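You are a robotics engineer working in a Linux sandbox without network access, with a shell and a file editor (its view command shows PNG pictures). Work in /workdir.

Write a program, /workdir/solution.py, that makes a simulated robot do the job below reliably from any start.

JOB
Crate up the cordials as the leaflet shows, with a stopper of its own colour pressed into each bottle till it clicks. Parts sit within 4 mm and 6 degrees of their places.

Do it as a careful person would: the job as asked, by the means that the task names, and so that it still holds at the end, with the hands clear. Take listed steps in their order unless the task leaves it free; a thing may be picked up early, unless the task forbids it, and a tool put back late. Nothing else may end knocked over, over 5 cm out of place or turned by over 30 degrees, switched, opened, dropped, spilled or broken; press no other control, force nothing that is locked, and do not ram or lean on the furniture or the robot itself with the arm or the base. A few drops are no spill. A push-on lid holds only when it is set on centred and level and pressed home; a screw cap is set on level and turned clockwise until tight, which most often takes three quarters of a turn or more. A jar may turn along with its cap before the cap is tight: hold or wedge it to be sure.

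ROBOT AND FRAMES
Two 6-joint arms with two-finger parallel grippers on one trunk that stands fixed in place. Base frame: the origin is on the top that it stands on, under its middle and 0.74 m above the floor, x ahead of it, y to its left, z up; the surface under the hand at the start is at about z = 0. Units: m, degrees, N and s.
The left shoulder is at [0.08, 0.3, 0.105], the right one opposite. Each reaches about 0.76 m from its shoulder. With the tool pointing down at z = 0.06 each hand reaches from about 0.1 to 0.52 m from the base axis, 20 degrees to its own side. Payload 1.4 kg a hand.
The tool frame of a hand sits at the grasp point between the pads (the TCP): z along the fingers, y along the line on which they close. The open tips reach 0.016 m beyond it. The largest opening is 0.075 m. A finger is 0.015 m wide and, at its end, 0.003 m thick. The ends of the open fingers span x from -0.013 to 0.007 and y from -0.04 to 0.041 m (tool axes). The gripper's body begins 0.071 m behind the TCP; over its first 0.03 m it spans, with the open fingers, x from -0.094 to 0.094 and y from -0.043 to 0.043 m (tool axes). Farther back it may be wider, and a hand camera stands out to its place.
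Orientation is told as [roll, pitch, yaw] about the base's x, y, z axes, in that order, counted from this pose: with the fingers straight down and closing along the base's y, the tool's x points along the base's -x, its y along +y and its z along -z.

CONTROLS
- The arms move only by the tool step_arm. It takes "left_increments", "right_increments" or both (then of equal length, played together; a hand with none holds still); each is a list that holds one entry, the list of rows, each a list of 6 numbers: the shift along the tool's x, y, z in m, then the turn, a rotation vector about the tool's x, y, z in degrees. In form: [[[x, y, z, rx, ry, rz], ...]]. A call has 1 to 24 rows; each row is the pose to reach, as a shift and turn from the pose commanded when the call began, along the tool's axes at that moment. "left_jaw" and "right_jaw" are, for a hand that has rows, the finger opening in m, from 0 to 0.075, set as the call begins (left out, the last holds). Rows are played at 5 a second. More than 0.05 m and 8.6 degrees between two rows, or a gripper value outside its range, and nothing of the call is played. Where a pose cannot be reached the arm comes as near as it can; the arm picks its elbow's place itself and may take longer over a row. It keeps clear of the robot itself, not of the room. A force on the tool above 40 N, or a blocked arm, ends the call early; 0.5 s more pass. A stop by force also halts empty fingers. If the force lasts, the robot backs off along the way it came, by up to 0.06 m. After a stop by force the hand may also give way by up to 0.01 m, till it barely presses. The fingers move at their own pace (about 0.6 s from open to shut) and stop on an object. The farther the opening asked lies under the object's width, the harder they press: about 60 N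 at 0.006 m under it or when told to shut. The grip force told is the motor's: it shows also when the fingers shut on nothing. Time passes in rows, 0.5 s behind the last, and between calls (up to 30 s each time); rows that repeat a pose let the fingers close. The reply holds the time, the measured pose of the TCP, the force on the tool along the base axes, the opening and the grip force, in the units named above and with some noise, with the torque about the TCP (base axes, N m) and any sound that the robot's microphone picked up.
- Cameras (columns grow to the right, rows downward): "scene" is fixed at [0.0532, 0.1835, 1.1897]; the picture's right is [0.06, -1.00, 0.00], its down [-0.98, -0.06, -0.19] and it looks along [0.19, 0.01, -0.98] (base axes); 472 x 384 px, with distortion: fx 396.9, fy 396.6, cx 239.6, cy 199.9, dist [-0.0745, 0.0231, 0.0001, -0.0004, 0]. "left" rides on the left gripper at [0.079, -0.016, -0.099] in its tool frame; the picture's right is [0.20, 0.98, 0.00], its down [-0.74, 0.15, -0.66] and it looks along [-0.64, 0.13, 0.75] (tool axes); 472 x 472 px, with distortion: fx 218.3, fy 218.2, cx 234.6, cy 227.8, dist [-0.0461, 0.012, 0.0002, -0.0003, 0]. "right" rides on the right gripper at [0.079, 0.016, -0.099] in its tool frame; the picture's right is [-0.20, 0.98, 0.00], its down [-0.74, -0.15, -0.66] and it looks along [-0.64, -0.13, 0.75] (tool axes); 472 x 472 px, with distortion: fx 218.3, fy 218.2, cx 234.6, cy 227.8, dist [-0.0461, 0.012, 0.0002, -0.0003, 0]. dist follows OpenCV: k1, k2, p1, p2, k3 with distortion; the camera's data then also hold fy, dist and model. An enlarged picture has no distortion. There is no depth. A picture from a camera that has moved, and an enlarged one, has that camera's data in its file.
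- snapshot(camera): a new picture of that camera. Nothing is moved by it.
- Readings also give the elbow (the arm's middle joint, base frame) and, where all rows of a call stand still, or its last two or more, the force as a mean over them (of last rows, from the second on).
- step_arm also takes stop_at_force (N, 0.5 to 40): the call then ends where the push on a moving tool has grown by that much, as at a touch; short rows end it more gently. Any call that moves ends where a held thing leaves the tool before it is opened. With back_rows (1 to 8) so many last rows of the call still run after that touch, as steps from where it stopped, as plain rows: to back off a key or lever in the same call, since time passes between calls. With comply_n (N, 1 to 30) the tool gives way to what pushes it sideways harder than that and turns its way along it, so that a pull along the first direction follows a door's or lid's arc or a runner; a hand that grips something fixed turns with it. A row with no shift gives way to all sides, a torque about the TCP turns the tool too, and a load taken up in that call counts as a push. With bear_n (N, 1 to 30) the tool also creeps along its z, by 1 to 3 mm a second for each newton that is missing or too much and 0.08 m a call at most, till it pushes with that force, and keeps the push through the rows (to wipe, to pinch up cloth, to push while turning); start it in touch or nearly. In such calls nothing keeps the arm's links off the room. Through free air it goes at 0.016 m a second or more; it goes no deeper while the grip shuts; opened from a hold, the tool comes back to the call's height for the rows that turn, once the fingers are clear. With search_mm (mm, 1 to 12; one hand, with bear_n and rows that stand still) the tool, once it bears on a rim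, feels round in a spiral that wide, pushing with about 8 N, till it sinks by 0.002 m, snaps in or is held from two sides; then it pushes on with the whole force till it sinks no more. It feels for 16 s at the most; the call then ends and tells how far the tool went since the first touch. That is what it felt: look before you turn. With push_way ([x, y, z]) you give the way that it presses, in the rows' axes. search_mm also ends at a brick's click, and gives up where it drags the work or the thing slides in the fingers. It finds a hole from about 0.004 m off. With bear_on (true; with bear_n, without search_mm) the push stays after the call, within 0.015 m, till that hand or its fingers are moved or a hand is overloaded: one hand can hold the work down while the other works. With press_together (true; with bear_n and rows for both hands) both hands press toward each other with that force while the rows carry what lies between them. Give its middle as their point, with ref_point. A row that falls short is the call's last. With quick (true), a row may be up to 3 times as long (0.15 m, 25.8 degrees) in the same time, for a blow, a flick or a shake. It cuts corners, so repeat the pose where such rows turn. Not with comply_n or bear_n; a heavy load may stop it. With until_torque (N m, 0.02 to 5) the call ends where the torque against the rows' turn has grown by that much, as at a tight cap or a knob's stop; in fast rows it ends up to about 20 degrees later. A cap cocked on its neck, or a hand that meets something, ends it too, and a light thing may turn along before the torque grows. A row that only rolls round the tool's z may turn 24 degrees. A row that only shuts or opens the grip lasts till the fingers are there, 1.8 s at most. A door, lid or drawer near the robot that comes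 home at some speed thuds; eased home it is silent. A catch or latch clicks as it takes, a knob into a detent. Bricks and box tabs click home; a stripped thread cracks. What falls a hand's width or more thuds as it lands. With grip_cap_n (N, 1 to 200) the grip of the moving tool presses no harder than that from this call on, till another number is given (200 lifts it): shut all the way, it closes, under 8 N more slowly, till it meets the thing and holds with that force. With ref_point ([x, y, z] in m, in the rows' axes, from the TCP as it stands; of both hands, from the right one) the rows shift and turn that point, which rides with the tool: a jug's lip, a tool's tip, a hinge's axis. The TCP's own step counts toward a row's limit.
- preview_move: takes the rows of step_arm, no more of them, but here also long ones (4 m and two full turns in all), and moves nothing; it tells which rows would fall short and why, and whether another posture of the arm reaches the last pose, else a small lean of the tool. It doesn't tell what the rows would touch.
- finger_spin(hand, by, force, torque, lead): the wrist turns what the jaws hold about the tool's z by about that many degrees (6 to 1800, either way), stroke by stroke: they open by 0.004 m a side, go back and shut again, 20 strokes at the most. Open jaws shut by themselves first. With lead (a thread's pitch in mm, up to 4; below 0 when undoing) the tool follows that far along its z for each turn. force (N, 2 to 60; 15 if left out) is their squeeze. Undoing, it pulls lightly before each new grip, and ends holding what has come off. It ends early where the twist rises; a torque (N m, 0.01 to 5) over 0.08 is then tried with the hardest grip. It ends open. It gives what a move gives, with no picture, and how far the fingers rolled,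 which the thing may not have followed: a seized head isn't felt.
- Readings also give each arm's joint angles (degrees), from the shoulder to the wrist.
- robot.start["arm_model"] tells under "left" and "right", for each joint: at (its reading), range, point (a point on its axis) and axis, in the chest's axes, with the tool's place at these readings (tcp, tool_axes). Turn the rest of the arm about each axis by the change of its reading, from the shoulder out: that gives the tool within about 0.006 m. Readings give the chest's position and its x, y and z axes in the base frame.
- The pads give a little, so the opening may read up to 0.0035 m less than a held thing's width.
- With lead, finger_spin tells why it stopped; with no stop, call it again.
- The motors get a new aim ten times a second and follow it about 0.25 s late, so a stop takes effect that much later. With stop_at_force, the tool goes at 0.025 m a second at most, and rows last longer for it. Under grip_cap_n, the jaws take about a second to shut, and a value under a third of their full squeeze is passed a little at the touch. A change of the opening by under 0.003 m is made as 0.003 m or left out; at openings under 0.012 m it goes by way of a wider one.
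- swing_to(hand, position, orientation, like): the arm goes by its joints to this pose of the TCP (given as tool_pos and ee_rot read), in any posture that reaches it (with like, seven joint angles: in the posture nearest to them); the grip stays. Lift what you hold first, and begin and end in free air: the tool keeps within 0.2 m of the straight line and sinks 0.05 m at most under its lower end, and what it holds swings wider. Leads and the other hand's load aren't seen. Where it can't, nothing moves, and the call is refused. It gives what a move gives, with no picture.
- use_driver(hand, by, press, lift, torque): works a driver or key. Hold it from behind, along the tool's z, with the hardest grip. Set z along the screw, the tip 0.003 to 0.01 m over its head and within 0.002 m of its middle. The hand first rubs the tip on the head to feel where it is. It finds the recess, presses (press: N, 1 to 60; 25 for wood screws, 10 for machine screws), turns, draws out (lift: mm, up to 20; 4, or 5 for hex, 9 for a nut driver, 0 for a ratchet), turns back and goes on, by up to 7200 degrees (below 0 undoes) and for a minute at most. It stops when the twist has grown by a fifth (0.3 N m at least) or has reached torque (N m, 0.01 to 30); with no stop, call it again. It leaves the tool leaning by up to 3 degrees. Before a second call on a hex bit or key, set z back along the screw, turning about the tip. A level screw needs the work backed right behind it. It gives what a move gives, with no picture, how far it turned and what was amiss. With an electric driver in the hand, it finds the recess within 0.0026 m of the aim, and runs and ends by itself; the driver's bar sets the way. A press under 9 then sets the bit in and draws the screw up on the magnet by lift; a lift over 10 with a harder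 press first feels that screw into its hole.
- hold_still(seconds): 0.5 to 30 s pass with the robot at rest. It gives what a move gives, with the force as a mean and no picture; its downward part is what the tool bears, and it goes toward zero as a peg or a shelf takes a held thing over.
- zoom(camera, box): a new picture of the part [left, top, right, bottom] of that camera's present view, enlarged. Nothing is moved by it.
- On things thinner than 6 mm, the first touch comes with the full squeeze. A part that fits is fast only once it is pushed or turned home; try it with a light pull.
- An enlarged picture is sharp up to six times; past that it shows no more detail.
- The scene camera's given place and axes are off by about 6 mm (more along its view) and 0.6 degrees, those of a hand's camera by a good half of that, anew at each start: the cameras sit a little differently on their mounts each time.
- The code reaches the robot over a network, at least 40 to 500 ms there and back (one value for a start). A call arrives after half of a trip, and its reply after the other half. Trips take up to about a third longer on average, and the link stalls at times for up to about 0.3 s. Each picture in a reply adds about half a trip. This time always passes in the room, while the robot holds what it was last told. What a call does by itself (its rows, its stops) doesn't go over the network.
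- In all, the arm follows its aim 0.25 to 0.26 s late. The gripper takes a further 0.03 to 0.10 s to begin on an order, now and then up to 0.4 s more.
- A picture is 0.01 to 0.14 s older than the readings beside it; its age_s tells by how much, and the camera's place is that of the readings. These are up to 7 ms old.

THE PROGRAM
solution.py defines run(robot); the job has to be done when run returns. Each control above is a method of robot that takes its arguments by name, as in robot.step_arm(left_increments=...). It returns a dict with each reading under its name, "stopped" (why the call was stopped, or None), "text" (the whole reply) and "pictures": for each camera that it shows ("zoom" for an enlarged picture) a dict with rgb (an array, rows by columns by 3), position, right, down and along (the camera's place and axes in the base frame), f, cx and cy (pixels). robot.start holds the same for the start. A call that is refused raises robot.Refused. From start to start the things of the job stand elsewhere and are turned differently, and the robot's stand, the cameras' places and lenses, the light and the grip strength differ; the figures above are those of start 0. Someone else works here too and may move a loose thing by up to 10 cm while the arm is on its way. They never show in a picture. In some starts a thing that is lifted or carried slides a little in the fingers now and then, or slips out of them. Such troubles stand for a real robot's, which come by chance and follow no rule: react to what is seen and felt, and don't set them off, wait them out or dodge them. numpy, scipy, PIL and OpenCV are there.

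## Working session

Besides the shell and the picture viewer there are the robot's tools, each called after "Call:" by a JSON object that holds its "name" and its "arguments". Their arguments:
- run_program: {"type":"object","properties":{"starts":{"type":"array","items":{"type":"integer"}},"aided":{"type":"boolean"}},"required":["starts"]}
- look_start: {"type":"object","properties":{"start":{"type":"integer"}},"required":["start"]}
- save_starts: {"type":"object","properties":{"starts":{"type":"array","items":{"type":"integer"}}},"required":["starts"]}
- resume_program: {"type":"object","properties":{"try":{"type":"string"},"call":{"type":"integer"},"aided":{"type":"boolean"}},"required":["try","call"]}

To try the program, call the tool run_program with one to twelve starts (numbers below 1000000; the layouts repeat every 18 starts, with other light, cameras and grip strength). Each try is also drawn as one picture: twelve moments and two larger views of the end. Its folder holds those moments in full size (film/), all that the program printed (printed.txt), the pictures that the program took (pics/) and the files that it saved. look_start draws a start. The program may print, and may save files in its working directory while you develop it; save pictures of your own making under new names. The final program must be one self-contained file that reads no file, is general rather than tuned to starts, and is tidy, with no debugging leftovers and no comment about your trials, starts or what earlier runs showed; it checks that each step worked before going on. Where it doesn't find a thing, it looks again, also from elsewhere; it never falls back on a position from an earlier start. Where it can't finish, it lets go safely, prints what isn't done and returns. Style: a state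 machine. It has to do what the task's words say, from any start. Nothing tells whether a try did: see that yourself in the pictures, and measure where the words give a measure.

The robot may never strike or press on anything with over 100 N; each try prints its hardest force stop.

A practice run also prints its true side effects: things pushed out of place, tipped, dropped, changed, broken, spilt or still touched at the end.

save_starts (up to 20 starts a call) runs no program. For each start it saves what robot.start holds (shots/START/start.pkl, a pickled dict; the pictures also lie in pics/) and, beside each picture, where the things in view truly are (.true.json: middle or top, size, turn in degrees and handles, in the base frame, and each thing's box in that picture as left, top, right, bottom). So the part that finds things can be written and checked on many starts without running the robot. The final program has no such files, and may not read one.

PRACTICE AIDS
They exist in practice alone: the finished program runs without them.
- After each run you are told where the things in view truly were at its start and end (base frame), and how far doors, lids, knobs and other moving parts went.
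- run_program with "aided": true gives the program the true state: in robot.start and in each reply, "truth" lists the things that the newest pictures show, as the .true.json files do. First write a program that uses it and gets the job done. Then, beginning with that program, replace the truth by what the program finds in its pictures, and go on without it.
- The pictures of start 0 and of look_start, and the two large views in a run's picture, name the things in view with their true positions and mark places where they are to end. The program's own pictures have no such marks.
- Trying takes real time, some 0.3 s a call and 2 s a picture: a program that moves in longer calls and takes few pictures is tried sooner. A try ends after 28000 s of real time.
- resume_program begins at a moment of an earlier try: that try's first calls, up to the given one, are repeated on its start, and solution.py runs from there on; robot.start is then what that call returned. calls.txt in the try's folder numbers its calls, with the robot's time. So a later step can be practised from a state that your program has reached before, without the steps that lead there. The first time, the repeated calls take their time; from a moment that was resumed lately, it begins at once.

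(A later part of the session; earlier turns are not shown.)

```bash
cd /workdir && cat src/rig.py && cat src/space.py
```

```text
from space import *

# ---------------------------------------------------------------- driving the arms


class Trouble(Exception):
    """A step did not work as meant."""


class Drive(Arm):
    """Moves an arm. A joint trails its aim by its friction, so the aim runs that far ahead of where it should be."""
    FRICTION = np.radians([0.14, 0.18, 0.26, 0.15, 0.24, 0.22])
    FRICTION_PER_TORQUE = np.radians([0, 0.05, 0.05, 0.24, 0.24, 0.24])
    STIFFNESS = np.array([80, 80, 80, 10, 10, 10.0])

    def __init__(self, rig, hand):
        super().__init__(rig.belief, hand, rig.robot.start)
        self.rig, self.aim, self.way, self.bias = rig, self.reading.copy(), np.zeros(6), np.zeros(6)
        self.held_width = 0.0

    def read(self, reply):
        T = pose(reply[self.hand + "_tool_pos"], from_rpy(reply[self.hand + "_ee_rot"]))
        q = inverse(self.nominal_foot, T)
        if np.isnan(q).any():
            q = np.radians((np.delete(reply[self.hand + "_joint angles"], 2) - READING_ZERO) * READING_SIGN[self.hand])
        self.take_reading(q)
        self.jaw = reply[self.hand + "_grip_width"]

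    @property
    def lost_load(self):
        return self.load is not None and self.jaw < 0.45 * self.held_width

    def sag(self, q):
        """How far the aim must lie off a reading to bear the load and to push."""
        return -self.load_torques(link_frames(self.nominal_foot, q + self.zero.value)) / self.STIFFNESS

    def send(self, aims, jaw=None):
        """Plays one row for each aim."""
        while len(aims):
            poses = inv(forward(self.nominal_foot, self.aim)) @ forward(self.nominal_foot, np.array(aims[:24]))
            rows = [untwist(T) for T in poses]
            count = next((k for k, row in enumerate(rows) if norm(row[3:]) > 2.4), len(rows))
            rows = [[float(v) for v in np.r_[row[:3], row[3:] / DEG]] for row in rows[:count]]
            grip = {} if jaw is None else {self.hand + "_jaw": float(jaw)}
            for aim in aims[:count]:
                rest = aims[count - 1] - aim
                self.trail = np.where(np.abs(rest) > 1.5 * DEG, np.sign(rest), self.trail)
            reply = self.rig.call("step_arm", **{self.hand + "_increments": [rows]}, **grip)
            self.aim, aims, jaw = aims[count - 1], aims[count:], None
            if reply["stopped"] or "out of reach" in reply["text"]:
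                self.regain()
                raise Trouble(f"the {self.hand} arm was stopped")
            if self.lost_load:
                raise Trouble(f"the {self.load.name} has slipped out")

    def regain(self):
        """Makes the aim known again after a stop, by sending the arm to where it is."""
        self.aim, self.way, self.bias, self.push = self.reading, np.zeros(6), np.zeros(6), 0.0
        aim = np.clip(self.reading + self.sag(self.reading) * (not self.lost_load), LOWEST, HIGHEST)
        T, like = forward(self.nominal_foot, aim), aim / DEG * READING_SIGN[self.hand] + READING_ZERO
        self.rig.call("swing_to", hand=self.hand, position=[float(v) for v in T[:3, 3]], orientation=to_rpy(T[:3, :3]),
                      like=[float(v) for v in np.insert(like, 2, 0)])
        self.aim = aim

    def follow(self, path, stride=0.035, jaw=None, learn=0.5, push=None):
        """Goes along a path of true postures, gently at both ends, while the downward push changes to a new value."""
        push = self.push if push is None else push
        lengths = np.r_[0, np.cumsum(np.maximum(travel(np.diff(path, axis=0)), 1e-9))]
        count = int(np.ceil(max(lengths[-1] / stride + 0.5, abs(push - self.push) / 3)))
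        shares = np.convolve(np.ones(count), [0.25, 0.5, 0.25]) if count > 1 else np.array([0.7, 0.3])
        marks = np.unique(np.r_[np.cumsum(shares) / shares.sum() * lengths[-1], lengths[1:-1]])
        postures = np.array([np.interp(marks, lengths, joint) for joint in np.transpose(path)]).T
        aims, last = [], self.reading
        for joints, self.push in zip(postures, np.interp(marks, lengths[[0, -1]], [self.push, push])):
            q = self.unbent(joints)
            moves = np.abs(q - last) > 0.04 * DEG
            self.way, last = np.where(moves, np.sign(q - last), self.way), np.where(moves, q, last)
            friction = self.FRICTION + self.FRICTION_PER_TORQUE * np.abs(self.torques(q))
            aims.append(np.clip(q + self.sag(q) + self.bias + self.way * friction, LOWEST, HIGHEST))
        aims, self.push = self.within_row_limits(aims), push
        self.send(aims + aims[-1:], jaw)
        self.bias = self.bias + learn * np.clip(q - self.reading, -0.7 * DEG, 0.7 * DEG)

    def within_row_limits(self, aims):
        rows, last = [], self.aim
        for aim in aims:
            step = untwist(inv(forward(self.nominal_foot, last)) @ forward(self.nominal_foot, aim))
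            rows += list(np.linspace(last, aim, int(max(norm(step[:3]) / 0.045, norm(step[3:]) / (7.5 * DEG))) + 2)[1:])
            last = aim
        return rows

    def posture_for(self, T):
        return inverse(self.foot.value, T @ inv(self.wobble.value))

    def glide(self, T, stride=0.012, **options):
        """Takes the tool along a straight line to a pose."""
        start = self.pose
        step = untwist(inv(start) @ T)
        shares = np.linspace(0, 1, int(norm(step[:3]) / 0.02) + 2)
        path = self.posture_for(start @ np.array([twist(step * share) for share in shares]))
        if np.isnan(path).any():
            raise Trouble(f"the {self.hand} arm is too short")
        self.follow(path, stride, **options)

    def miss(self, T, points):
        """How far points that ride on the tool are from where they would be with the tool at T."""
        return apply(self.pose, points) - apply(T, points)

    def settle(self, T, points=np.zeros((1, 3)), tolerance=0.0008):
        """Corrects the aim till these points on the tool are where they should be. Height counts for less."""
        for _ in range(5):
            if norm(self.miss(T, points) * [1, 1, 0.4]).max() < tolerance:
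                break
            self.glide(T)

    def grip(self, jaw):
        self.send([self.aim] * 5, jaw)

    def let_go(self, jaw):
        """Opens the fingers, once what they hold bears its own weight."""
        if self.load and not self.lost_load:
            self.glide(self.pose, learn=0, push=9.81 * self.load.shape.mass)
        self.load, self.push = None, 0.0
        self.grip(jaw)

    def on_tool(self, jaw=0.0):
        """Balls of the hand, as open as it is or is to be, and of what it holds."""
        balls = hand_balls(self.hand, max(jaw, self.jaw))
        return np.r_[balls, moved_balls(self.load.place.value, self.load.shape.balls)] if self.load else balls


class Rig:
    """The robot: both arms, the cameras, and the things that they have found."""
    FAR_X = 0.78

    def __init__(self, robot):
        self.robot, self.belief, self.rng = robot, Belief(), np.random.default_rng(0)
        self.arms = {hand: Drive(self, hand) for hand in HANDS}
        self.lenses = {name: View(robot.start["pictures"][name], None) for name in CAMERAS}
        self.scene = Estimate(self.belief, camera_pose(robot.start["pictures"]["scene"]),
                              np.array([0.006, 0.006, 0.01, 0.011, 0.011, 0.011]))
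        for name, lens in self.lenses.items():
            lens.rgb, lens.camera = None, self.arms[name].camera if name in HANDS else self.scene.mounted
        self.things, self.heard, self.woods = [], "", {}

    def call(self, name, **arguments):
        try:
            reply = getattr(self.robot, name)(**arguments)
        except self.robot.Refused as refusal:
            raise Trouble(f"{name} was refused: {refusal}") from refusal
        if "left_tool_pos" in reply:
            for arm in self.arms.values():
                arm.read(reply)
        self.heard += str(reply.get("heard") or "")
        return reply

    def balls(self):
        return np.concatenate([arm.balls() for arm in self.arms.values()] + [STAND_BALLS])

    def fixed_balls(self, arm):
        """The parts of the robot that are in an arm's way wherever the other arm is."""
        return np.r_[STAND_BALLS, self.other(arm).balls()[:len(LINK_BALLS[0])]]

    def other(self, arm):
        return self.arms[OTHER[arm.hand]]

    def known(self):
        return [thing for thing in self.things if thing.known]

    def picture(self, name, middle=None, half=None):
        """A view from a camera: whole, or enlarged about a pixel."""
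        lens = self.lenses[name]
        if middle is None:
            picture = self.call("snapshot", camera=name)["pictures"][name]
        else:
            half = np.clip(half, lens.size[0] / 12, lens.size[0] / 2) * lens.size / lens.size[0]
            middle = np.clip(middle, half, lens.size - half)
            frame = [int(round(v)) for v in np.r_[middle - half, middle + half]]
            picture = self.call("zoom", camera=name, box=frame)["pictures"]["zoom"]
        if name in HANDS:
            arm = self.arms[name]
            q = inverse(arm.nominal_foot, camera_pose(picture) @ inv(arm.nominal_mount))
            arm.take_reading(np.where(np.isnan(q), arm.reading, q))
        return View(picture, lens.camera)

    def picture_of(self, name, points):
        """A view from a camera, enlarged to just hold these points."""
        lens = self.lenses[name]
        uv = np.clip(lens.pixels(points), 0, lens.size)
        least = lens.size[0] / 2 * lens.focal[0] / norm(points.mean(0) - lens.camera()[0][:3, 3]) / 4000
        half = max(((uv.max(0) - uv.min(0)) * lens.size[0] / lens.size).max() / 2 + 4, least)
        return self.picture(name) if half > lens.size[0] * 0.42 else self.picture(name, (uv.max(0) + uv.min(0)) / 2, half)

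    def fit(self, view, wanted=None, search=True):
        wanted = wanted or [thing for thing in self.known() if thing.kind not in ("leaflet", "rack")]
        outlines = fit_view(self.belief, view, wanted, self.known(), self.balls, self.rng, search)
        return {outline.thing: outline for outline in outlines}
from vision import *

# ---------------------------------------------------------------- free space and routes

LEVERS = np.array([0.55, 0.55, 0.45, 0.27, 0.22, 0.16])
LINK_COUNT = sum(len(balls) for balls in LINK_BALLS)
FIXED_COUNT = len(LINK_BALLS[0]) + 1
BASE_COUNT = len(LINK_BALLS[0]) + len(LINK_BALLS[1])


def travel(change):
    """Roughly how far the hand goes for a change of the joint angles."""
    return norm(change * LEVERS)


def ball_gaps(a, b):
    """Least gap of each of the balls a to any of the balls b."""
    squares = (a[..., :3] ** 2).sum(-1)[..., None] + (b[..., :3] ** 2).sum(-1)[..., None, :]
    squares = squares - 2 * a[..., :3] @ np.swapaxes(b[..., :3], -1, -2)
    return (np.sqrt(np.maximum(squares, 0)) - b[..., None, :, 3]).min(-1) - a[..., 3]


class Space:
    """Where one arm can go among the things and the rest of the robot. Postures are true joint angles."""
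    NEAR, LINK_SLACK, ROBOT_SLACK, WRIST_AHEAD = 0.03, 0.005, 0.01, 0.06

    def __init__(self, arm, things, robot_balls, far_x, floor=0.0):
        self.foot, self.robot_balls, self.far_x, self.floor = arm.foot.value, robot_balls, far_x, floor
        error = arm.joints - arm.reading
        self.low, self.high = LOWEST + error + 1.5 * DEG, HIGHEST + error - 1.5 * DEG
        self.obstacles = [(t.shape, t.pose) for t in things]

    def solve(self, T):
        q = inverse(self.foot, T)
        return np.where(((q >= self.low) & (q <= self.high)).all(-1)[..., None], q, np.nan)

    def slack(self, q):
        """Angle left to the nearest joint limit."""
        return np.minimum(q - self.low, self.high - q).min(-1)

    def clearance(self, Q, on_tool):
        """Least distance to anything for each posture, up to NEAR."""
        if len(Q) > 400:
            return np.concatenate([self.clearance(Q[k:k + 400], on_tool) for k in range(0, len(Q), 400)])
        frames = link_frames(self.foot, Q)
        balls = arm_balls(frames, on_tool)
        balls[:, :LINK_COUNT, 3] += self.LINK_SLACK
        wrist_ahead = ((frames[:, 4, :3, 3] - frames[:, 0, :3, 3]) * frames[:, 0, :3, 0]).sum(1)
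        least = np.minimum(wrist_ahead - self.WRIST_AHEAD, self.NEAR)
        moving = balls[:, BASE_COUNT:]
        least = np.minimum(least, (moving[..., 2] - moving[..., 3]).min(1) - self.floor)
        least = np.minimum(least, self.far_x - (moving[..., 0] + moving[..., 3]).max(1))
        bulky = balls[:, np.r_[np.ones(LINK_COUNT, bool), (on_tool[:, 3] > 0.008) | (np.arange(len(on_tool)) % 4 == 0)]]
        least = np.minimum(least, ball_gaps(bulky[:, LINK_COUNT:], balls[:, :BASE_COUNT]).min(1))
        balls, bulky = balls[:, FIXED_COUNT:], bulky[:, FIXED_COUNT:]
        lowest, highest = bulky[..., :3].min((0, 1)) - 0.16, bulky[..., :3].max((0, 1)) + 0.16
        near = ((self.robot_balls[:, :3] > lowest) & (self.robot_balls[:, :3] < highest)).all(1)
        if near.any():
            least = np.minimum(least, ball_gaps(bulky, self.robot_balls[near]).min(1) - self.ROBOT_SLACK)
        owner, flat = np.repeat(np.arange(len(Q)), balls.shape[1]), balls.reshape(-1, 4)
        low = flat[:, 2] - flat[:, 3] < Leaflet.height + self.NEAR
        owner, (x, y, z, radius) = owner[low], flat[low].T.copy()
        for shape, T in self.obstacles:
            mx, my, mz = apply(T, UP * shape.height / 2)
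            near = np.flatnonzero((x - mx) ** 2 + (y - my) ** 2 + (z - mz) ** 2 < (radius + shape.radius + self.NEAR) ** 2)
            if len(near):
                local = apply(inv(T), np.c_[x[near], y[near], z[near]])
                np.minimum.at(least, owner[near], shape.distance(local) - radius[near])
        return least


class Router:
    """Finds a route between two postures (RRT-connect). It may be as tight near its ends as the ends are."""

    def __init__(self, space, on_tool, rng, upright=None, margin=0.018):
        self.space, self.on_tool, self.rng, self.upright, self.margin = space, on_tool, rng, upright, margin

    def free(self, Q):
        tool = forward(self.space.foot, Q)
        needed = np.full(len(Q), self.margin)
        for place, room in self.ends:
            needed = np.minimum(needed, room - 0.001 + 0.2 * np.maximum(norm(tool[:, :3, 3] - place) - 0.005, 0))
        free = self.space.clearance(Q, self.on_tool) >= needed
        return free if self.upright is None else free & (tool[:, 2, :3] @ self.upright > np.cos(20 * DEG))

    def advance(self, a, b):
        """The farthest free posture on the line from a to b, and whether that is b."""
        Q = np.linspace(a, b, int(travel(b - a) / 0.012) + 2)[1:]
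        free = self.free(Q)
        if free.all():
            return b, True
        return (Q[free.argmin() - 2] if free.argmin() > 1 else None), False

    def waypoints(self, start, goal):
        """Free postures at random, with the tool turned much as it is at either end."""
        n, ends = 500, forward(self.space.foot, np.array([start, goal]))
        T = ends[self.rng.integers(2, size=n)]
        places = ends[0, :3, 3] + self.rng.random((n, 1)) * (ends[1, :3, 3] - ends[0, :3, 3])
        places = np.where(self.rng.random((n, 1)) < 0.5, places, T[:, :3, 3])
        places += self.rng.normal(size=(n, 3)) * self.rng.uniform(0.01, 0.14, (n, 1)) + UP * 0.04
        T = pose(places) @ turn(2, self.rng.normal(size=n) * 0.5) @ pose(R=T[:, :3, :3])
        Q = self.space.solve(T @ turn(1, self.rng.normal(size=n) * (0.35 if self.upright is None else 0.12)))
        Q = Q[~np.isnan(Q[:, 0])]
        return Q[self.free(Q)] if len(Q) else Q

    def route(self, start, goal, effort=240):
        ends = np.array([start, goal])
        self.ends = list(zip(forward(self.space.foot, ends)[:, :3, 3], self.space.clearance(ends, self.on_tool)))
        if self.advance(start, goal)[1]:
            return ends
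        trees, pool = ([[start]], [[goal]]), []
        for attempt in range(effort):
            pool = pool or list(self.waypoints(start, goal)[:60]) or [(start + goal) / 2]
            near = self.grow(trees[attempt % 2], pool.pop())
            far = self.grow(trees[1 - attempt % 2], near[-1]) if near else None
            if far and np.array_equal(far[-1], near[-1]):
                path = near + far[-2::-1]
                return self.shorten(path[::-1] if attempt % 2 else path)
        return None

    def grow(self, tree, target):
        """A tree is a list of branches, each from the root on. Returns the new branch toward the target."""
        branch = tree[travel(np.array([b[-1] for b in tree]) - target).argmin()]
        reached = self.advance(branch[-1], target)[0]
        if reached is None:
            return None
        tree.append(branch + [reached])
        return tree[-1]

    def shorten(self, path):
        for _ in range(25):
            if len(path) < 3:
                break
            i, j = np.sort(self.rng.choice(len(path) - 1, 2, replace=False))
            a, b = (path[k] + max(0, min(1, self.rng.uniform(-0.3, 1.3))) * (path[k + 1] - path[k]) for k in (i, j))
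            if self.advance(a, b)[1]:
                path = path[:i + 1] + [a, b] + path[j + 1:]
                path = [q for k, q in enumerate(path) if k == 0 or travel(q - path[k - 1]) > 1e-9]
```

```bash
cd /workdir && cat lg; grep -n "TROUBLE\|TRUTH NEW\|STOPPED\|LOST\|FOUND" runs/019_start43/log.txt | cut -c1-200 | tail -70
```

```text
#!/bin/bash
# lg run a b
awk -v a=$2 -v b=$3 '$1>=a&&$1<=b' runs/$1/log.txt | cut -c1-5,12-170 | sed 's/  */ /g'
4:  16   25s   FOUND leaflet scene [624.6 535.2 133.2] 
5:  16   25s   FOUND crate scene [390.  215.8  37. ] err[-14.  -14.2  -0. ] tilt 0.0/0
6:  16   25s   FOUND rack scene [382.5 463.5  13. ] 
7:  16   25s   FOUND block scene [236.9 206.    9. ] 
8:  16   25s   FOUND rhubarb bottle scene [635.7  69.4  82.5] err[-12.3 -14.6  -0.5] tilt 0.0/0
9:  16   25s   FOUND apple bottle scene [ 365.2 -235.8   82.5] err[-13.8 -13.8  -0.5] tilt 0.0/0
10:  16   25s   FOUND rhubarb bottle scene [ 225.3 -201.8   82.5] err[-12.7 -13.8  -0.5] tilt 0.0/0
11:  16   25s   FOUND plum bottle scene [350.5 -37.3  82.5] err[-10.5 -13.3  -0.5] tilt 0.0/0
12:  16   25s   FOUND plum bottle scene [223.1 -20.3  82.5] err[ -9.9 -12.3  -0.5] tilt 0.0/0
13:  16   25s   FOUND apple bottle scene [ 95.2 -75.9  82.5] err[-10.8 -12.9  -0.5] tilt 0.0/0
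14:  16   25s   FOUND plum stopper scene [541.  121.5  14.5] err[-13.  -14.5  -0.5] tilt 0.0/0
15:  16   25s   FOUND apple stopper scene [542.8  54.1  14.5] err[-13.2 -11.9  -0.5] tilt 0.0/0
16:  16   25s   FOUND apple stopper scene [332.1  40.1  14.5] err[-12.9 -11.9  -0.5] tilt 0.0/0
17:  16   25s   FOUND plum stopper scene [166.6 299.5  14.5] err[-12.4 -12.5  -0.5] tilt 0.0/0
18:  16   25s   FOUND rhubarb stopper scene [158.1  63.3  14.5] err[-11.9 -13.7  -0.5] tilt 0.0/0
19:  16   25s   FOUND rhubarb stopper scene [293.1 153.1  13. ] err[ -0.9 -12.9   0. ] tilt 65.3/64
328: 299  563s TRUTH NEW stopper block [250. 220.   9.] -91.0 0
655: 585 1041s TRUTH NEW purple stopper [129. 286.  15.] -63.0 90
658: 585 1041s TROUBLE the plum stopper is not between the fingers
672: 593 1056s   LOST plum stopper [160.2 301.1  14.4]
676: 608 1078s   FOUND plum stopper scene [111.5 277.3  12.9] err[-17.5  -8.7  -2.1] tilt 72.8/90
812: 740 1296s TROUBLE the rhubarb stopper is not between the fingers
826: 750 1315s TROUBLE the rhubarb stopper is not between the fingers
840: 761 1335s TROUBLE the rhubarb stopper is not between the fingers
853: 770 1353s TROUBLE the rhubarb stopper is not between the fingers
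867: 780 1372s TROUBLE the rhubarb stopper is not between the fingers
975: 869 1520s   LOST plum stopper [109.5 277.   13.3]
976: 869 1520s TROUBLE no way to bring a plum stopper to its place
980: 881 1534s   FOUND plum stopper scene [109.6 276.8  12.9] err[-19.4  -9.2  -2.1] tilt 72.5/90
990: 908 1581s   LOST plum stopper [108.7 276.4  13.7]
991: 908 1581s TROUBLE no way to bring a plum stopper to its place
995: 921 1595s   FOUND plum stopper scene [108.9 276.3  12.9] err[-20.1  -9.7  -2.1] tilt 72.6/90
1005: 948 1643s   LOST plum stopper [108.3 276.2  13.1]
1006: 948 1643s TROUBLE no way to bring a plum stopper to its place
1010: 961 1661s   FOUND plum stopper scene [ 434.1 -477.9   15. ] err[  10.1 -771.9 -159. ] tilt 93.1/0
1020: 983 1693s   LOST plum stopper [ 435.4 -478.4   14.9]
1022: 986 1701s   FOUND plum stopper right [109.7 267.7  14.5] err[-19.3 -18.3  -0.5] tilt 0.0/90
1025: 990 1710s   LOST plum stopper [109.5 269.2  14.5]
1031:1013 1754s   FOUND plum stopper right [120.3 280.6  14.9] err[-8.7 -5.4 -0.1] tilt 89.9/90
1040:1019 1764s   LOST plum stopper [107.  275.4  15.3]
1041:1019 1764s TROUBLE no way to bring a plum stopper to its place
1049:1043 1812s   FOUND plum stopper right [123.1 281.4  14.9] err[-5.9 -4.6 -0.1] tilt 93.4/90
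1056:1050 1830s   LOST plum stopper [107.6 276.1  15. ]
1057:1050 1830s TROUBLE no way to bring a plum stopper to its place
1062:1066 1855s   FOUND plum stopper left [112.7 279.1  14.5] err[-16.3  -6.9  -0.5] tilt 0.0/90
1066:1071 1869s   LOST plum stopper [112.7 279.1  14.5]
1067:1071 1869s TROUBLE no way to bring a plum stopper to its place
1071:1083 1881s   FOUND plum stopper scene [122.7 283.1  15. ] err[-6.3 -2.9 -0. ] tilt 94.2/90
1081:1109 1926s   LOST plum stopper [122.8 282.9  15.1]
1082:1109 1926s TROUBLE no way to bring a plum stopper to its place
1086:1123 1946s   FOUND plum stopper scene [123.1 282.9  15. ] err[-5.9 -3.1 -0. ] tilt 94.1/90
1096:1150 1990s   LOST plum stopper [123.  282.7  15.7]
1097:1150 1990s TROUBLE no way to bring a plum stopper to its place
1101:1162 2000s   FOUND plum stopper scene [123.  283.2  15. ] err[-6.  -2.8 -0. ] tilt 93.9/90
1111:1189 2050s   LOST plum stopper [123.  283.1  15. ]
1112:1189 2050s TROUBLE no way to bring a plum stopper to its place
```

```bash
cd /workdir && ./lg 019_start43 560 610 | grep -v "fit scene 0\|fit right 0\|fit left 0" | cut -c1-190
```

```text
 560 glide l miss [ 1.8 -0.7 1.7] h 3.3 push 0.0 F [ 3. -0. 3.] jaw 28.9 tilt 0.6
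 561 glide l miss [ 2.1 -0.9 5.4] h 2.0 push 0.0 F [ 3. -1. 4.] jaw 28.9 tilt 1.3
 562 glide l miss [ 1.8 -0.7 1.8] h 1.8 push 5.0 F [-2. -0. 4.] jaw 28.5 tilt 0.6
 562 PRESS
 563 glide l miss [ 1.7 -0.7 -0. ] h 1.8 push 8.0 F [-3. 1. 5.] jaw 28.5 tilt 0.2
 564 glide l miss [ 1.6 -0.5 0. ] h 1.8 push 10.0 F [1. 0. 9.] jaw 28.7 tilt 0.3
 565 glide l miss [ 0.9 -0.3 -0.2] h 1.6 push 12.0 F [ 0. -1. 10.] jaw 28.7 tilt 0.3
 566 glide l miss [ 0.5 0.2 -0.7] h 1.1 push 14.0 F [-4. 0. 9.] jaw 28.7 tilt 0.1
 567 glide l miss [ 0.1 0.2 -1.1] h 0.7 push 16.0 F [ 1. 0. 15.] jaw 28.9 tilt 0.0
 568 glide l miss [-0.2 0.3 -1.2] h 0.6 push 18.0 F [-4. -1. 14.] jaw 28.7 tilt 0.2
 569 glide l miss [-0.4 0.1 -1.3] h 0.5 push 20.0 F [-1. 1. 16.] jaw 28.9 tilt 0.3
 570 TEXT heard: snap
 570 glide l miss [ 1.8 -0.3 -1.7] h 0.1 push 22.0 F [-1. 0. 18.] jaw 28.9 tilt 0.2
 570 RELEASE
 571 glide l miss [ 2.9 -0.3 1. ] h 1.1 push 0.1 F [ 1. -1. -2.] jaw 28.9 tilt 0.6
 573 glide l miss [ 0. -0.4 0.9] push 0.0 F [-4. 0. -3.] jaw 51.9 tilt 0.3
 573 VERIFY
 576 fit left stopper n55 s0.65 err[-19.8 -15.6 -0.1] tilt 0.6/0
 576 fit right stopper n26 s0.69 err[-20.3 -15.9 -0.1] tilt 0.4/0
 576 fit scene stopper n14 s0.63 err[-19.8 -15.8 -0.1] tilt 0.4/0
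 576 CHOOSE
 576 APPROACH plum stopper [160.4 301.7 14.4] left lean 0 [ 0. 0. 22.5] price 3.6 to [144.4 -87.6 0. ]
 577 go left [ 13. -40. 21. -4. 0. 26.] miss [0.4 0.2 0.9]
 580 go left [ 13. -24. 47. -22. 0. 26.] miss [-1.5 -0.9 1.9]
 580 REACH
 582 fit left stopper n64 s0.70 err[-18.9 -10.9 -0.6] tilt 0.0/0
 582 fit scene stopper n17 s0.59 err[-18.8 -10.9 -0.6] tilt 0.0/0
 583 glide l miss [-0.3 0.2 -0.3] push 0.0 F [ 0. -1. 1.] jaw 51.9 tilt 0.3
 584 glide l miss [-0.3 1.1 0.1] push 0.0 F [-0. -1. 2.] jaw 51.9 tilt 0.4
 585 TRUTH NEW purple stopper [129. 286. 15.] -63.0 90
 585 fit left stopper n67 s0.01 err[31.2 15.1 -0.6] tilt 0.0/90
 585 NEG plum stopper left seen 1.00 match -1.00 n67 s0.01 err[31.2 15.1 -0.6] tilt 0.0/90
 585 TROUBLE the plum stopper is not between the fingers
 585 RECOVER
 587 CHOOSE
 587 APPROACH plum stopper [160.2 301.1 14.4] left lean -12 [ 0. 0. 24.4] price 3.6 to [225.9 452.8 0. ]
 588 go right [ 83. 10. -18. -31. -7. -9.] miss [3.2 0.4 1.3]
 589 go left [ 17. -40. 21. -4. -4. 21.] miss [ 0.3 -0.8 0.1]
 590 NEG plum stopper scene seen 1.00 match -0.74 n12 s0.00 err[31.2 15.1 -0.6] tilt 0.0/90
 593 fit left stopper n58 s0.00 err[31.2 15.1 -0.6] tilt 0.0/90
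 593 fit right stopper n54 s0.01 err[31.1 15.1 -0.6] tilt 0.0/90
 593 fit scene stopper n27 s0.00 err[31.2 15.1 -0.6] tilt 0.0/90
 593 NEG plum stopper left seen 1.00 match -0.76 n58 s0.00 err[31.2 15.1 -0.6] tilt 0.0/90
 593 NEG plum stopper right seen 1.00 match -0.68 n54 s0.01 err[31.2 15.1 -0.6] tilt 0.0/90
 593 NEG plum stopper scene seen 1.00 match -0.71 n27 s0.00 err[31.2 15.1 -0.6] tilt 0.0/90
 593 LOST plum stopper [160.2 301.1 14.4]
 594 SEARCH
 608 fit scene 
 608 FOUND plum stopper scene [111.5 277.3 12.9] err[-17.5 -8.7 -2.1] tilt 72.8/90
 609 fit scene stopper n43 s0.62 err[-17.6 -8.7 -2.2] tilt 76.3/90
```

```bash
cd /workdir && ./lg 019_start43 725 790 | grep -v "fit scene 0\|fit right 0\|fit left 0" | cut -c1-190; ls runs/019_start43; cat tmp/trace.py | head -120
```

```text
 725 glide l miss [ 1.8 -0.6 1.7] h 1.7 push 0.1 F [ 0. 0. -2.] jaw 28.9 tilt 0.6
 727 glide l miss [ 0. -0.8 -0.2] push 0.0 F [-3. 0. -3.] jaw 51.9 tilt 0.3
 727 VERIFY
 729 fit left stopper n55 s0.73 err[-21. -13.6 0.9] tilt 0.6/0
 729 fit right stopper n45 s0.74 err[-20.2 -13.1 0.1] tilt 0.2/0
 729 CHOOSE
 729 APPROACH rhubarb stopper [273. 153.6 13.7] right lean 102 [ 0. 0. 22.] price 8.1 to [346.9 272.1 158.8]
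 730 go left [ 32. -20. -17. -8. -26. -69.] miss [0.8 1. 0.2]
 732 go right [ 69. 44. -65. -13. -34. -62.] miss [ 1.8 -0.4 0.2]
 735 go right [ 70. 50. -38. -29. -35. -63.] miss [0.8 0.8 1.2]
 735 REACH
 736 fit right stopper n70 s0.56 err[-21.7 -12.6 0.7] tilt 62.4/64
 737 glide r miss [-1.2 -3.8 -7.7] push 0.0 F [2. 3. 2.] jaw 52.1 tilt 1.2
 738 glide r miss [-0.2 -0.6 -3.1] push 0.0 F [-1. -6. -2.] jaw 52.1 tilt 0.3
 739 glide r miss [-0.4 -0.6 0.3] push 0.0 F [-1. -4. 0.] jaw 52.1 tilt 0.3
 740 fit right stopper n50 s0.55 err[-21.5 -12.5 0.5] tilt 61.9/64
 740 NEG rhubarb stopper right seen 0.76 match -1.00 n50 s0.55 err[-21.5 -12.5 0.5] tilt 61.9/64
 740 TROUBLE the rhubarb stopper is not between the fingers
 740 RECOVER
 742 CHOOSE
 742 APPROACH rhubarb stopper [272.5 153.5 13.5] right lean 102 [ 0. 0. 22.] price 8.1 to [346.6 272.4 158.9]
 743 go right [ 70. 43. -62. -13. -36. -66.] miss [-0.3 0.8 0.3]
 746 go right [ 70. 51. -40. -26. -36. -66.] miss [ 1.5 -1.4 2.6]
 746 REACH
 747 fit right stopper n70 s0.57 err[-22. -12.5 0.5] tilt 61.0/64
 748 glide r miss [ 0.4 -1.5 -0.3] push 0.0 F [1. 4. 0.] jaw 52.1 tilt 0.7
 749 glide r miss [1.1 0.5 2.2] push 0.0 F [ 0. -2. 2.] jaw 52.1 tilt 0.1
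 750 fit right stopper n48 s0.63 err[-21.2 -12.4 0.3] tilt 60.8/64
 750 NEG rhubarb stopper right seen 0.76 match -1.00 n48 s0.63 err[-21.2 -12.4 0.3] tilt 60.8/64
 750 TROUBLE the rhubarb stopper is not between the fingers
 750 RECOVER
 753 CHOOSE
 753 APPROACH rhubarb stopper [272.8 153.6 13.3] right lean 102 [ 0. 0. 22.] price 8.2 to [346.5 272.6 158.9]
 754 go right [ 70. 42. -61. -15. -37. -64.] miss [-1. 0.4 -2.7]
 757 go right [ 71. 50. -37. -29. -37. -64.] miss [ 1.5 -0.3 3.1]
 757 REACH
 758 fit right stopper n70 s0.57 err[-21.8 -12.5 0.4] tilt 60.2/64
 759 glide r miss [ 1. -0.1 -1.2] push 0.0 F [2. 6. 0.] jaw 52.1 tilt 0.2
 760 glide r miss [ 0.2 -0.9 2.3] push 0.0 F [ 0. -1. 1.] jaw 52.1 tilt 0.2
 761 fit right stopper n47 s0.62 err[-20.5 -12.4 0.2] tilt 60.1/64
 761 NEG rhubarb stopper right seen 0.70 match -1.00 n47 s0.62 err[-20.5 -12.4 0.2] tilt 60.1/64
 761 TROUBLE the rhubarb stopper is not between the fingers
 761 RECOVER
 763 CHOOSE
 763 APPROACH rhubarb stopper [273.5 153.6 13.2] right lean 102 [ 0. 0. 22.] price 8.3 to [346.4 272.7 158.9]
 764 go right [ 70. 44. -64. -13. -38. -64.] miss [-1.1 0.3 -1.9]
 767 go right [ 71. 51. -38. -28. -38. -64.] miss [ 0.5 -0.7 0.7]
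 767 REACH
 768 fit right stopper n69 s0.60 err[-21.2 -12.6 0.2] tilt 59.4/64
 769 glide r miss [ 0.6 -1.6 -1.6] push 0.0 F [0. 0. 1.] jaw 52.1 tilt 0.3
 770 fit right stopper n44 s0.63 err[-20.4 -12.7 0.2] tilt 59.3/64
 770 NEG rhubarb stopper right seen 0.63 match -1.00 n44 s0.63 err[-20.4 -12.7 0.2] tilt 59.3/64
 770 TROUBLE the rhubarb stopper is not between the fingers
 770 RECOVER
 772 CHOOSE
 772 APPROACH rhubarb stopper [273.6 153.3 13.2] right lean 102 [ 0. 0. 22.] price 8.2 to [346.5 272.8 158.9]
 773 go right [ 71. 43. -63. -14. -38. -63.] miss [-0.5 0.4 -2. ]
 776 go right [ 71. 49. -35. -31. -39. -63.] miss [ 1.4 -2.3 -1. ]
 776 REACH
 777 fit right stopper n64 s0.67 err[-21.2 -12.5 0.2] tilt 58.9/64
 778 glide r miss [0.5 0.2 0.5] push 0.0 F [ 0. -3. 0.] jaw 52.1 tilt 0.5
 779 glide r miss [-0.2 -0.6 -0.7] push 0.0 F [-0. -2. 2.] jaw 52.1 tilt 0.2
 780 fit right stopper n43 s0.68 err[-20.1 -12.7 0.1] tilt 58.9/64
 780 NEG rhubarb stopper right seen 0.63 match -1.00 n43 s0.68 err[-20.1 -12.7 0.1] tilt 58.9/64
 780 TROUBLE the rhubarb stopper is not between the fingers
 780 RECOVER
 782 CHOOSE
 782 APPROACH rhubarb stopper [273.9 153.3 13.1] left lean 90 [ 0. 0. 22.] price 8.1 to [346.6 272.8 158.8]
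 783 go right [ 24. 13. -38. -38. 44. 45.] miss [-1.7 0.5 -1.9]
 784 go left [-41. -4. -6. -7. 27. 41.] miss [-0.3 0.7 0.7]
 787 go left [-41. -6. 38. -48. 27. 41.] miss [-0.4 -0.6 0.8]
 787 REACH
 788 fit left stopper n74 s0.51 err[-21.3 -12.1 0.2] tilt 58.7/64
 789 glide l miss [-1.3 0.4 -1.5] push 0.0 F [ 2. -3. -0.] jaw 51.9 tilt 0.2
 790 glide l miss [ 0.4 -1. 1.4] push 0.0 F [0. 0. 2.] jaw 51.9 tilt 0.1
calls.txt
ck
film
film.png
log.txt
marks.pkl
pics
printed.txt
rec.pkl
solution.py
verd.pkl


# ---- dev trace
import functools as _ft, pickle as _pk, os as _os
np.set_printoptions(precision=1, suppress=True, linewidth=220)
_log = open('log.txt', 'w'); _S = {'t': 0, 'truth': [], 'job': None, 'n': 0, 'pic': 0, 'seen': {}, 'stop': None}; _marks = []; _verd = []
def note(*a): print('%4d %4.0fs' % (_S['n'], _S['t']), *a, file=_log, flush=True)
_FL = dict(purple='plum', yellow='apple', pink='rhubarb', plum='plum', apple='apple', rhubarb='rhubarb')
def _tname(x):
    n = x['name'].split(); return n[-1] if n[-1] in ('crate', 'rack', 'block', 'leaflet') else x['name'] if n[-1] == 'divider' else _FL.get(n[0], '') + ' ' + n[-1]
def _near(t):
    xs = [x for x in _S['truth'] if _tname(x) == t.name]
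    return min(xs, key=lambda x: norm(x['centre'] - t.middle)) if xs and t.known else None
def _err(t):
    x = _near(t); return '' if x is None else 'err%s tilt %.1f/%.0f' % ((t.middle - x['centre']) * 1e3, tilt_of(t.pose) / DEG, x.get('tilt', -1))
def _wrap(cls, name, after):
    f = getattr(cls, name)
    @_ft.wraps(f)
    def g(self, *a, **k):
        r = f(self, *a, **k); after(self, r, *a, **k); return r
    setattr(cls, name, g)
def _cam(rig, view): return next(n for n, l in rig.lenses.items() if l.camera == view.camera)
def _call(rig, r, name, **k):
    _S['n'] += 1; _S['t'] = r.get('time_s', _S['t']); _S['pic'] += len(r.get('pictures', {})); _S['force'] = {h: r.get(h + '_ft_force') for h in HANDS}
    if r.get('pictures') and 'truth' in r:
        _S['truth'] = r['truth']['things'] if isinstance(r['truth'], dict) else r['truth']
        for x in _S['truth']:
            old = _S['seen'].setdefault(x['name'], []); c = np.array(x['centre']); held = any(a.load and a.load.name == _tname(x) for a in rig.arms.values()) or _S['job'].leg and _S['job'].leg.thing.name == _tname(x) and _S['state'] in ('verify', 'release')
            if all(norm(c - o) > 0.007 for o in old):
                if _S['t'] > 100 and not held: note('TRUTH NEW', x['name'], c * 1e3, x.get('yaw'), x.get('tilt'))
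                old.append(c)
    if r.get('stopped'): note('STOPPED', r['stopped'][:150])
    for l in r['text'].splitlines():
        if any(w in l for w in ('sound', 'click', 'thud', 'heard', 'reach')): note('TEXT', l[:150])
_wrap(Rig, 'call', _call)
def _fit(rig, r, view, wanted=None, search=True):
    j = _S['job']; cam = _cam(rig, view)
    if wanted: return
    _marks.append((_S['n'], cam, {t.name + str(k): (o.uv, o.trust) for k, (t, o) in enumerate(r.items()) if hasattr(o, 'trust')}))
    if j.leg and view.focal[0] not in (rig.lenses[cam].focal[0],):
        ts = [j.leg.thing] + ([j.leg.target.bearer] if j.leg.target.bearer and j.leg.arm.load else [])
        s = ' | '.join('%s n%d s%.2f %s' % (t.kind, len(r[t].edge), r[t].support, _err(t)) for t in ts if t in r)
        if j.leg.arm.load: s += ' miss %s' % (j.leg.arm.miss(j.setting_pose(), j.key_points()).mean(0) * 1e3)
        note('  fit', cam, s)
    else: note('  fit', cam, ' '.join('%.2f' % o.support for o in r.values()))
_wrap(Rig, 'fit', _fit)
def _verdict(l, r, thing, outlines, paints):
    o = outlines.get(thing); x = _near(thing); a = paints.agreement(thing, l.rig.known(), l.rig.balls()) if thing.flavour else (0, 0)
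    _verd.append(dict(n=_S['n'], state=_S['state'], cam=_cam(l.rig, paints.view), f=paints.view.focal[0], name=thing.name, v=r, seen=a[0], match=a[1], ne=len(o.edge) if o else 0, sup=o.support if o else 0, err=None if x is None else thing.middle - x['centre'], tilt=(tilt_of(thing.pose) / DEG, x and x.get('tilt')), bearer=type(thing.bearer).__name__, pos=thing.middle))
    if r < 0: note('  NEG', thing.name, _cam(l.rig, paints.view), 'seen %.2f match %.2f' % a, 'n%d s%.2f' % (_verd[-1]['ne'], _verd[-1]['sup']), _err(thing))
_wrap(Lookout, 'verdict', _verdict)
_wrap(Lookout, 'better_pose', lambda l, r, t, *a: r is not None and note('  BETTER', t.name, untwist(inv(t.pose) @ r) * np.repeat([1e3, 1 / DEG], 3), _err(t)))
_wrap(Survey, 'accept', lambda s, r, t, T, view: note('  FOUND', t.name, _cam(s.rig, view), t.middle * 1e3, _err(t)))
_wrap(Survey, 'lose', lambda s, r, t: note('  LOST', t.name, t.middle * 1e3))
def _glide(arm, r, T, *a, **k):
    j = _S['job']; P = j.key_points() if arm.load else np.zeros((1, 3))
    note('    glide', arm.hand[0], 'miss', arm.miss(T, P).mean(0) * 1e3, 'h %.1f' % (j.height() * 1e3) if arm.load else '', 'push %.1f' % arm.push, 'F', np.round(_S['force'][arm.hand]), 'jaw %.1f' % (arm.jaw * 1e3), 'tilt %.1f' % (norm(rotvec((inv(T) @ arm.pose)[:3, :3])) / DEG))
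_wrap(Drive, 'glide', _glide)
_wrap(Pilot, 'go', lambda p, r, arm, q, *a, **k: note('   go', arm.hand, (q / DEG).round(), 'miss', arm.miss(forward(arm.foot.value, q), np.zeros((1, 3)))[0] * 1e3))
def _state(name):
    f = getattr(Job, name)
    @_ft.wraps(f)
    def g(self, *a):
        _S['job'] = self; l = self.leg; _S['state'] = name
        note(name.upper(), *([l.thing.name, l.thing.middle * 1e3, l.arm.hand, 'lean %.0f' % (np.arctan2(l.hold.tool[0, 2], -l.hold.tool[2, 2]) / DEG), l.hold.point * 1e3, 'price %.1f' % l.price, 'to', l.target.pose[:3, 3] * 1e3] if name == 'approach' else []))
        if name == 'choose' and not self.legs:
            for t in self.rig.things: note('  THING', t.name, t.middle * 1e3 if t.known else 'MISSING', _err(t), 'unproven' * (t in self.survey.unproven))
            for a_ in self.rig.arms.values(): note('   zero', a_.zero.value / DEG, 'mount', untwist(inv(a_.nominal_mount) @ a_.mount.value) * np.repeat([1e3, 1 / DEG], 3), 'sd', np.sqrt(np.diag(self.rig.belief.covariance)[a_.mount.rows][:3]) * 1e3)
        if name in ('choose', 'recover', 'search'):
            robot, self.rig.robot = self.rig.robot, None; _os.makedirs('ck', exist_ok=True)
            try: _pk.dump((name, _dump(self)), open('ck/%04d.pkl' % _S['n'], 'wb'))
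            except Exception as e: note('ck failed', repr(e))
            self.rig.robot = robot
        if _S['stop'] and _S['stop'](self, name): return None
        try: return f(self, *a)
        except Trouble as e: note('TROUBLE', e); raise
    setattr(Job, name, g)
class _P(_pk.Pickler):
    def persistent_id(s, o): return o.__name__ if isinstance(o, type) and globals().get(o.__name__) is o and o.__module__ == Job.__module__ else None
class _U(_pk.Unpickler):
    def persistent_load(s, n): return globals()[n]
def _dump(job):
    import io, zlib; b = io.BytesIO(); rgb = {n: l.rgb for n, l in job.rig.lenses.items()}
    for l in job.rig.lenses.values(): l.rgb = None
    try: _P(b, 4).dump(job)
    finally:
        for n, l in job.rig.lenses.items(): l.rgb = rgb[n]
    return zlib.compress(b.getvalue(), 1)
def _load(fn):
    import io, zlib; name, b = _pk.load(open(fn, 'rb')); return name, _U(io.BytesIO(zlib.decompress(b))).load()
for _n in 'prepare search choose approach reach grasp draw lift carry align lower press release verify recover trace inspect give_up report'.split():
    if hasattr(Job, _n): _state(_n)
_run0 = run
def run(robot):
    try: _run0(robot)
    finally:
        _pk.dump(_marks, open('marks.pkl', 'wb')); _pk.dump(_verd, open('verd.pkl', 'wb')); print('pictures', _S['pic'], 'time', _S['t'], 'rss', __import__('resource').getrusage(0).ru_maxrss // 1024)
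```

```bash
cd /workdir && grep -n "TRUTH NEW" runs/01[4-9]_start*/log.txt | cut -c1-140; cat tmp/fits.py; sed -n 575,590p runs/019_start43/calls.txt | cut -c1-200
```

```text
runs/016_start32/log.txt:90:  94  160s TRUTH NEW stopper block [239.  16.   9.] -88.0 0
runs/017_start20/log.txt:878: 776 1280s TRUTH NEW stopper block [245.   2.   9.] -90.0 0
runs/017_start21/log.txt:93:  82  164s TRUTH NEW stopper block [263. -44.   9.] -88.0 0
runs/017_start21/log.txt:273: 241  428s TRUTH NEW divider rack [329. 271.  13.] -99.0 0
runs/017_start21/log.txt:568: 505  892s TRUTH NEW leaflet [627. 275. 133.] -91.0 0
runs/017_start24/log.txt:775: 677 1175s TRUTH NEW leaflet [636. 520. 133.] -90.0 0
runs/017_start24/log.txt:792: 692 1208s TRUTH NEW divider rack [350. 509.  13.] -90.0 0
runs/017_start26/log.txt:142: 124  243s TRUTH NEW long divider [392. -43.  53.] -10.0 1
runs/017_start26/log.txt:149: 130  249s TRUTH NEW long divider [385. -42.  52.] -9.0 1
runs/017_start26/log.txt:409: 367  647s TRUTH NEW leaflet [363. 347. 133.] -41.0 0
runs/017_start29/log.txt:340: 325  584s TRUTH NEW stopper block [245. 100.   9.] -90.0 0
runs/017_start29/log.txt:624: 576 1023s TRUTH NEW divider rack [378. 342.  13.] -104.0 0
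runs/019_start36/log.txt:132: 121  251s TRUTH NEW long divider [407. 272.  51.] -171.0 0
runs/019_start36/log.txt:278: 253  481s TRUTH NEW divider rack [378. 455.  13.] -93.0 0
runs/019_start37/log.txt:363: 324  715s TRUTH NEW stopper block [245. 100.   9.] -90.0 0
runs/019_start37/log.txt:364: 324  715s TRUTH NEW leaflet [621. 455. 133.] -82.0 0
runs/019_start41/log.txt:98:  86  223s TRUTH NEW divider rack [424. 374.  13.] -112.0 0
runs/019_start41/log.txt:216: 192  412s TRUTH NEW leaflet [656. 425. 133.] -86.0 0
runs/019_start41/log.txt:278: 247  516s TRUTH NEW stopper block [231. 120.   9.] -91.0 0
runs/019_start43/log.txt:328: 299  563s TRUTH NEW stopper block [250. 220.   9.] -91.0 0
runs/019_start43/log.txt:655: 585 1041s TRUTH NEW purple stopper [129. 286.  15.] -63.0 90
runs/019_start44/log.txt:67:  60  159s TRUTH NEW divider rack [235. 152.  13.] -29.0 0
runs/019_start44/log.txt:86:  75  191s TRUTH NEW stopper block [ 315. -180.    9.] -45.0 0
runs/019_start44/log.txt:314: 284  600s TRUTH NEW leaflet [363. 347. 133.] -41.0 0
runs/019_start44/log.txt:644: 574 1152s TRUTH NEW yellow stopper [ 127. -180.   15.] 21.0 180
runs/019_start45/log.txt:184: 171  382s TRUTH NEW stopper block [245. 200.   9.] -90.0 0
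runs/019_start45/log.txt:290: 263  534s TRUTH NEW divider rack [417. 490.  13.] -70.0 0
runs/019_start45/log.txt:689: 622 1114s TRUTH NEW leaflet [638. 532. 133.] -89.0 0
runs/019_start49/log.txt:144: 126  294s TRUTH NEW leaflet [646. 217. 133.] -90.0 0
runs/019_start49/log.txt:148: 128  299s TRUTH NEW divider rack [422. 180.  13.] -75.0 0
runs/019_start49/log.txt:165: 143  330s TRUTH NEW stopper block [ 245. -100.    9.] -90.0 0
runs/019_start50/log.txt:96:  85  192s TRUTH NEW stopper block [239.  16.   9.] -88.0 0
runs/019_start50/log.txt:380: 335  676s TRUTH NEW divider rack [389. 246.  13.] -89.0 0
runs/019_start50/log.txt:507: 449  897s TRUTH NEW leaflet [634. 333. 133.] -96.0 0
runs/019_start52/log.txt:98:  86  181s TRUTH NEW stopper block [ 245. -200.    9.] -90.0 0
runs/019_start52/log.txt:160: 141  270s TRUTH NEW long divider [ 347. -136.   51.] -91.0 0
runs/019_start52/log.txt:685: 603 1062s TRUTH NEW divider rack [440.  81.  13.] -89.0 0
runs/019_start53/log.txt:109:  93  224s TRUTH NEW divider rack [308. 195.  13.] -121.0 0
runs/019_start53/log.txt:231: 203  441s TRUTH NEW stopper block [ 245. -100.    9.] -90.0 0
runs/019_start53/log.txt:386: 367  728s TRUTH NEW leaflet [614. 152. 133.] -84.0 0
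runs/019_start57/log.txt:144: 126  267s TRUTH NEW stopper block [263. -44.   9.] -88.0 0
runs/019_start57/log.txt:246: 215  442s TRUTH NEW divider rack [329. 271.  13.] -99.0 0
runs/019_start57/log.txt:628: 559 1113s TRUTH NEW leaflet [627. 275. 133.] -91.0 0
# usage: fits.py run n1 n2 ... [s=scale] [c=cols]: overlays of the fits made at these call numbers (all pictures since the previous fit)
import sys; sys.path.insert(0,'/workdir')
from dev import *
a=sys.argv[1:]; opt={x[0]:float(x[2:]) for x in a if '=' in x}; a=[x for x in a if '=' not in x]
R=Replay(a[0]); marks=pickle.load(open(R.dir+'/marks.pkl','rb')); ims=[]
off=opt.get('o',0)
for n in map(int,a[1:]):
    k=int(n-off); cam=R.log[k][1].get('camera'); im=cv2.imread(R.files[k])[...,::-1].copy(); sc=opt.get('s',1.0)*400/im.shape[1]
    im=cv2.resize(im,None,fx=sc,fy=sc,interpolation=cv2.INTER_AREA)
    ms=[m for m in marks if m[0]>=n and m[1]==cam]; ms=[m for m in ms if m[0]==ms[0][0]] if ms else []
    for uv,tr in (ms[-1][2].values() if ms else []):
        for u,t in zip((uv+.5)*sc-.5,tr): cv2.circle(im,tuple(np.round(u*16).astype(int)),14,(0,255,0) if t>.4 else (0,80,255),-1,cv2.LINE_AA,4)
    cv2.putText(im,'%d %s'%(n,cam),(3,14),0,.5,(255,255,0)); ims.append(im)
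mont(ims,'tmp/a.png',int(opt.get('c',3)))
575 1023.8 s zoom
576 1024.0 s zoom
577 1031.0 s step_arm
578 1031.1 s snapshot
579 1031.4 s snapshot
580 1034.4 s step_arm
581 1034.5 s zoom
582 1034.7 s zoom
583 1037.4 s step_arm
584 1040.9 s step_arm
585 1041.0 s zoom
586 1042.8 s step_arm
587 1048.2 s step_arm
588 1054.6 s step_arm
589 1056.5 s step_arm
590 1056.6 s snapshot
```

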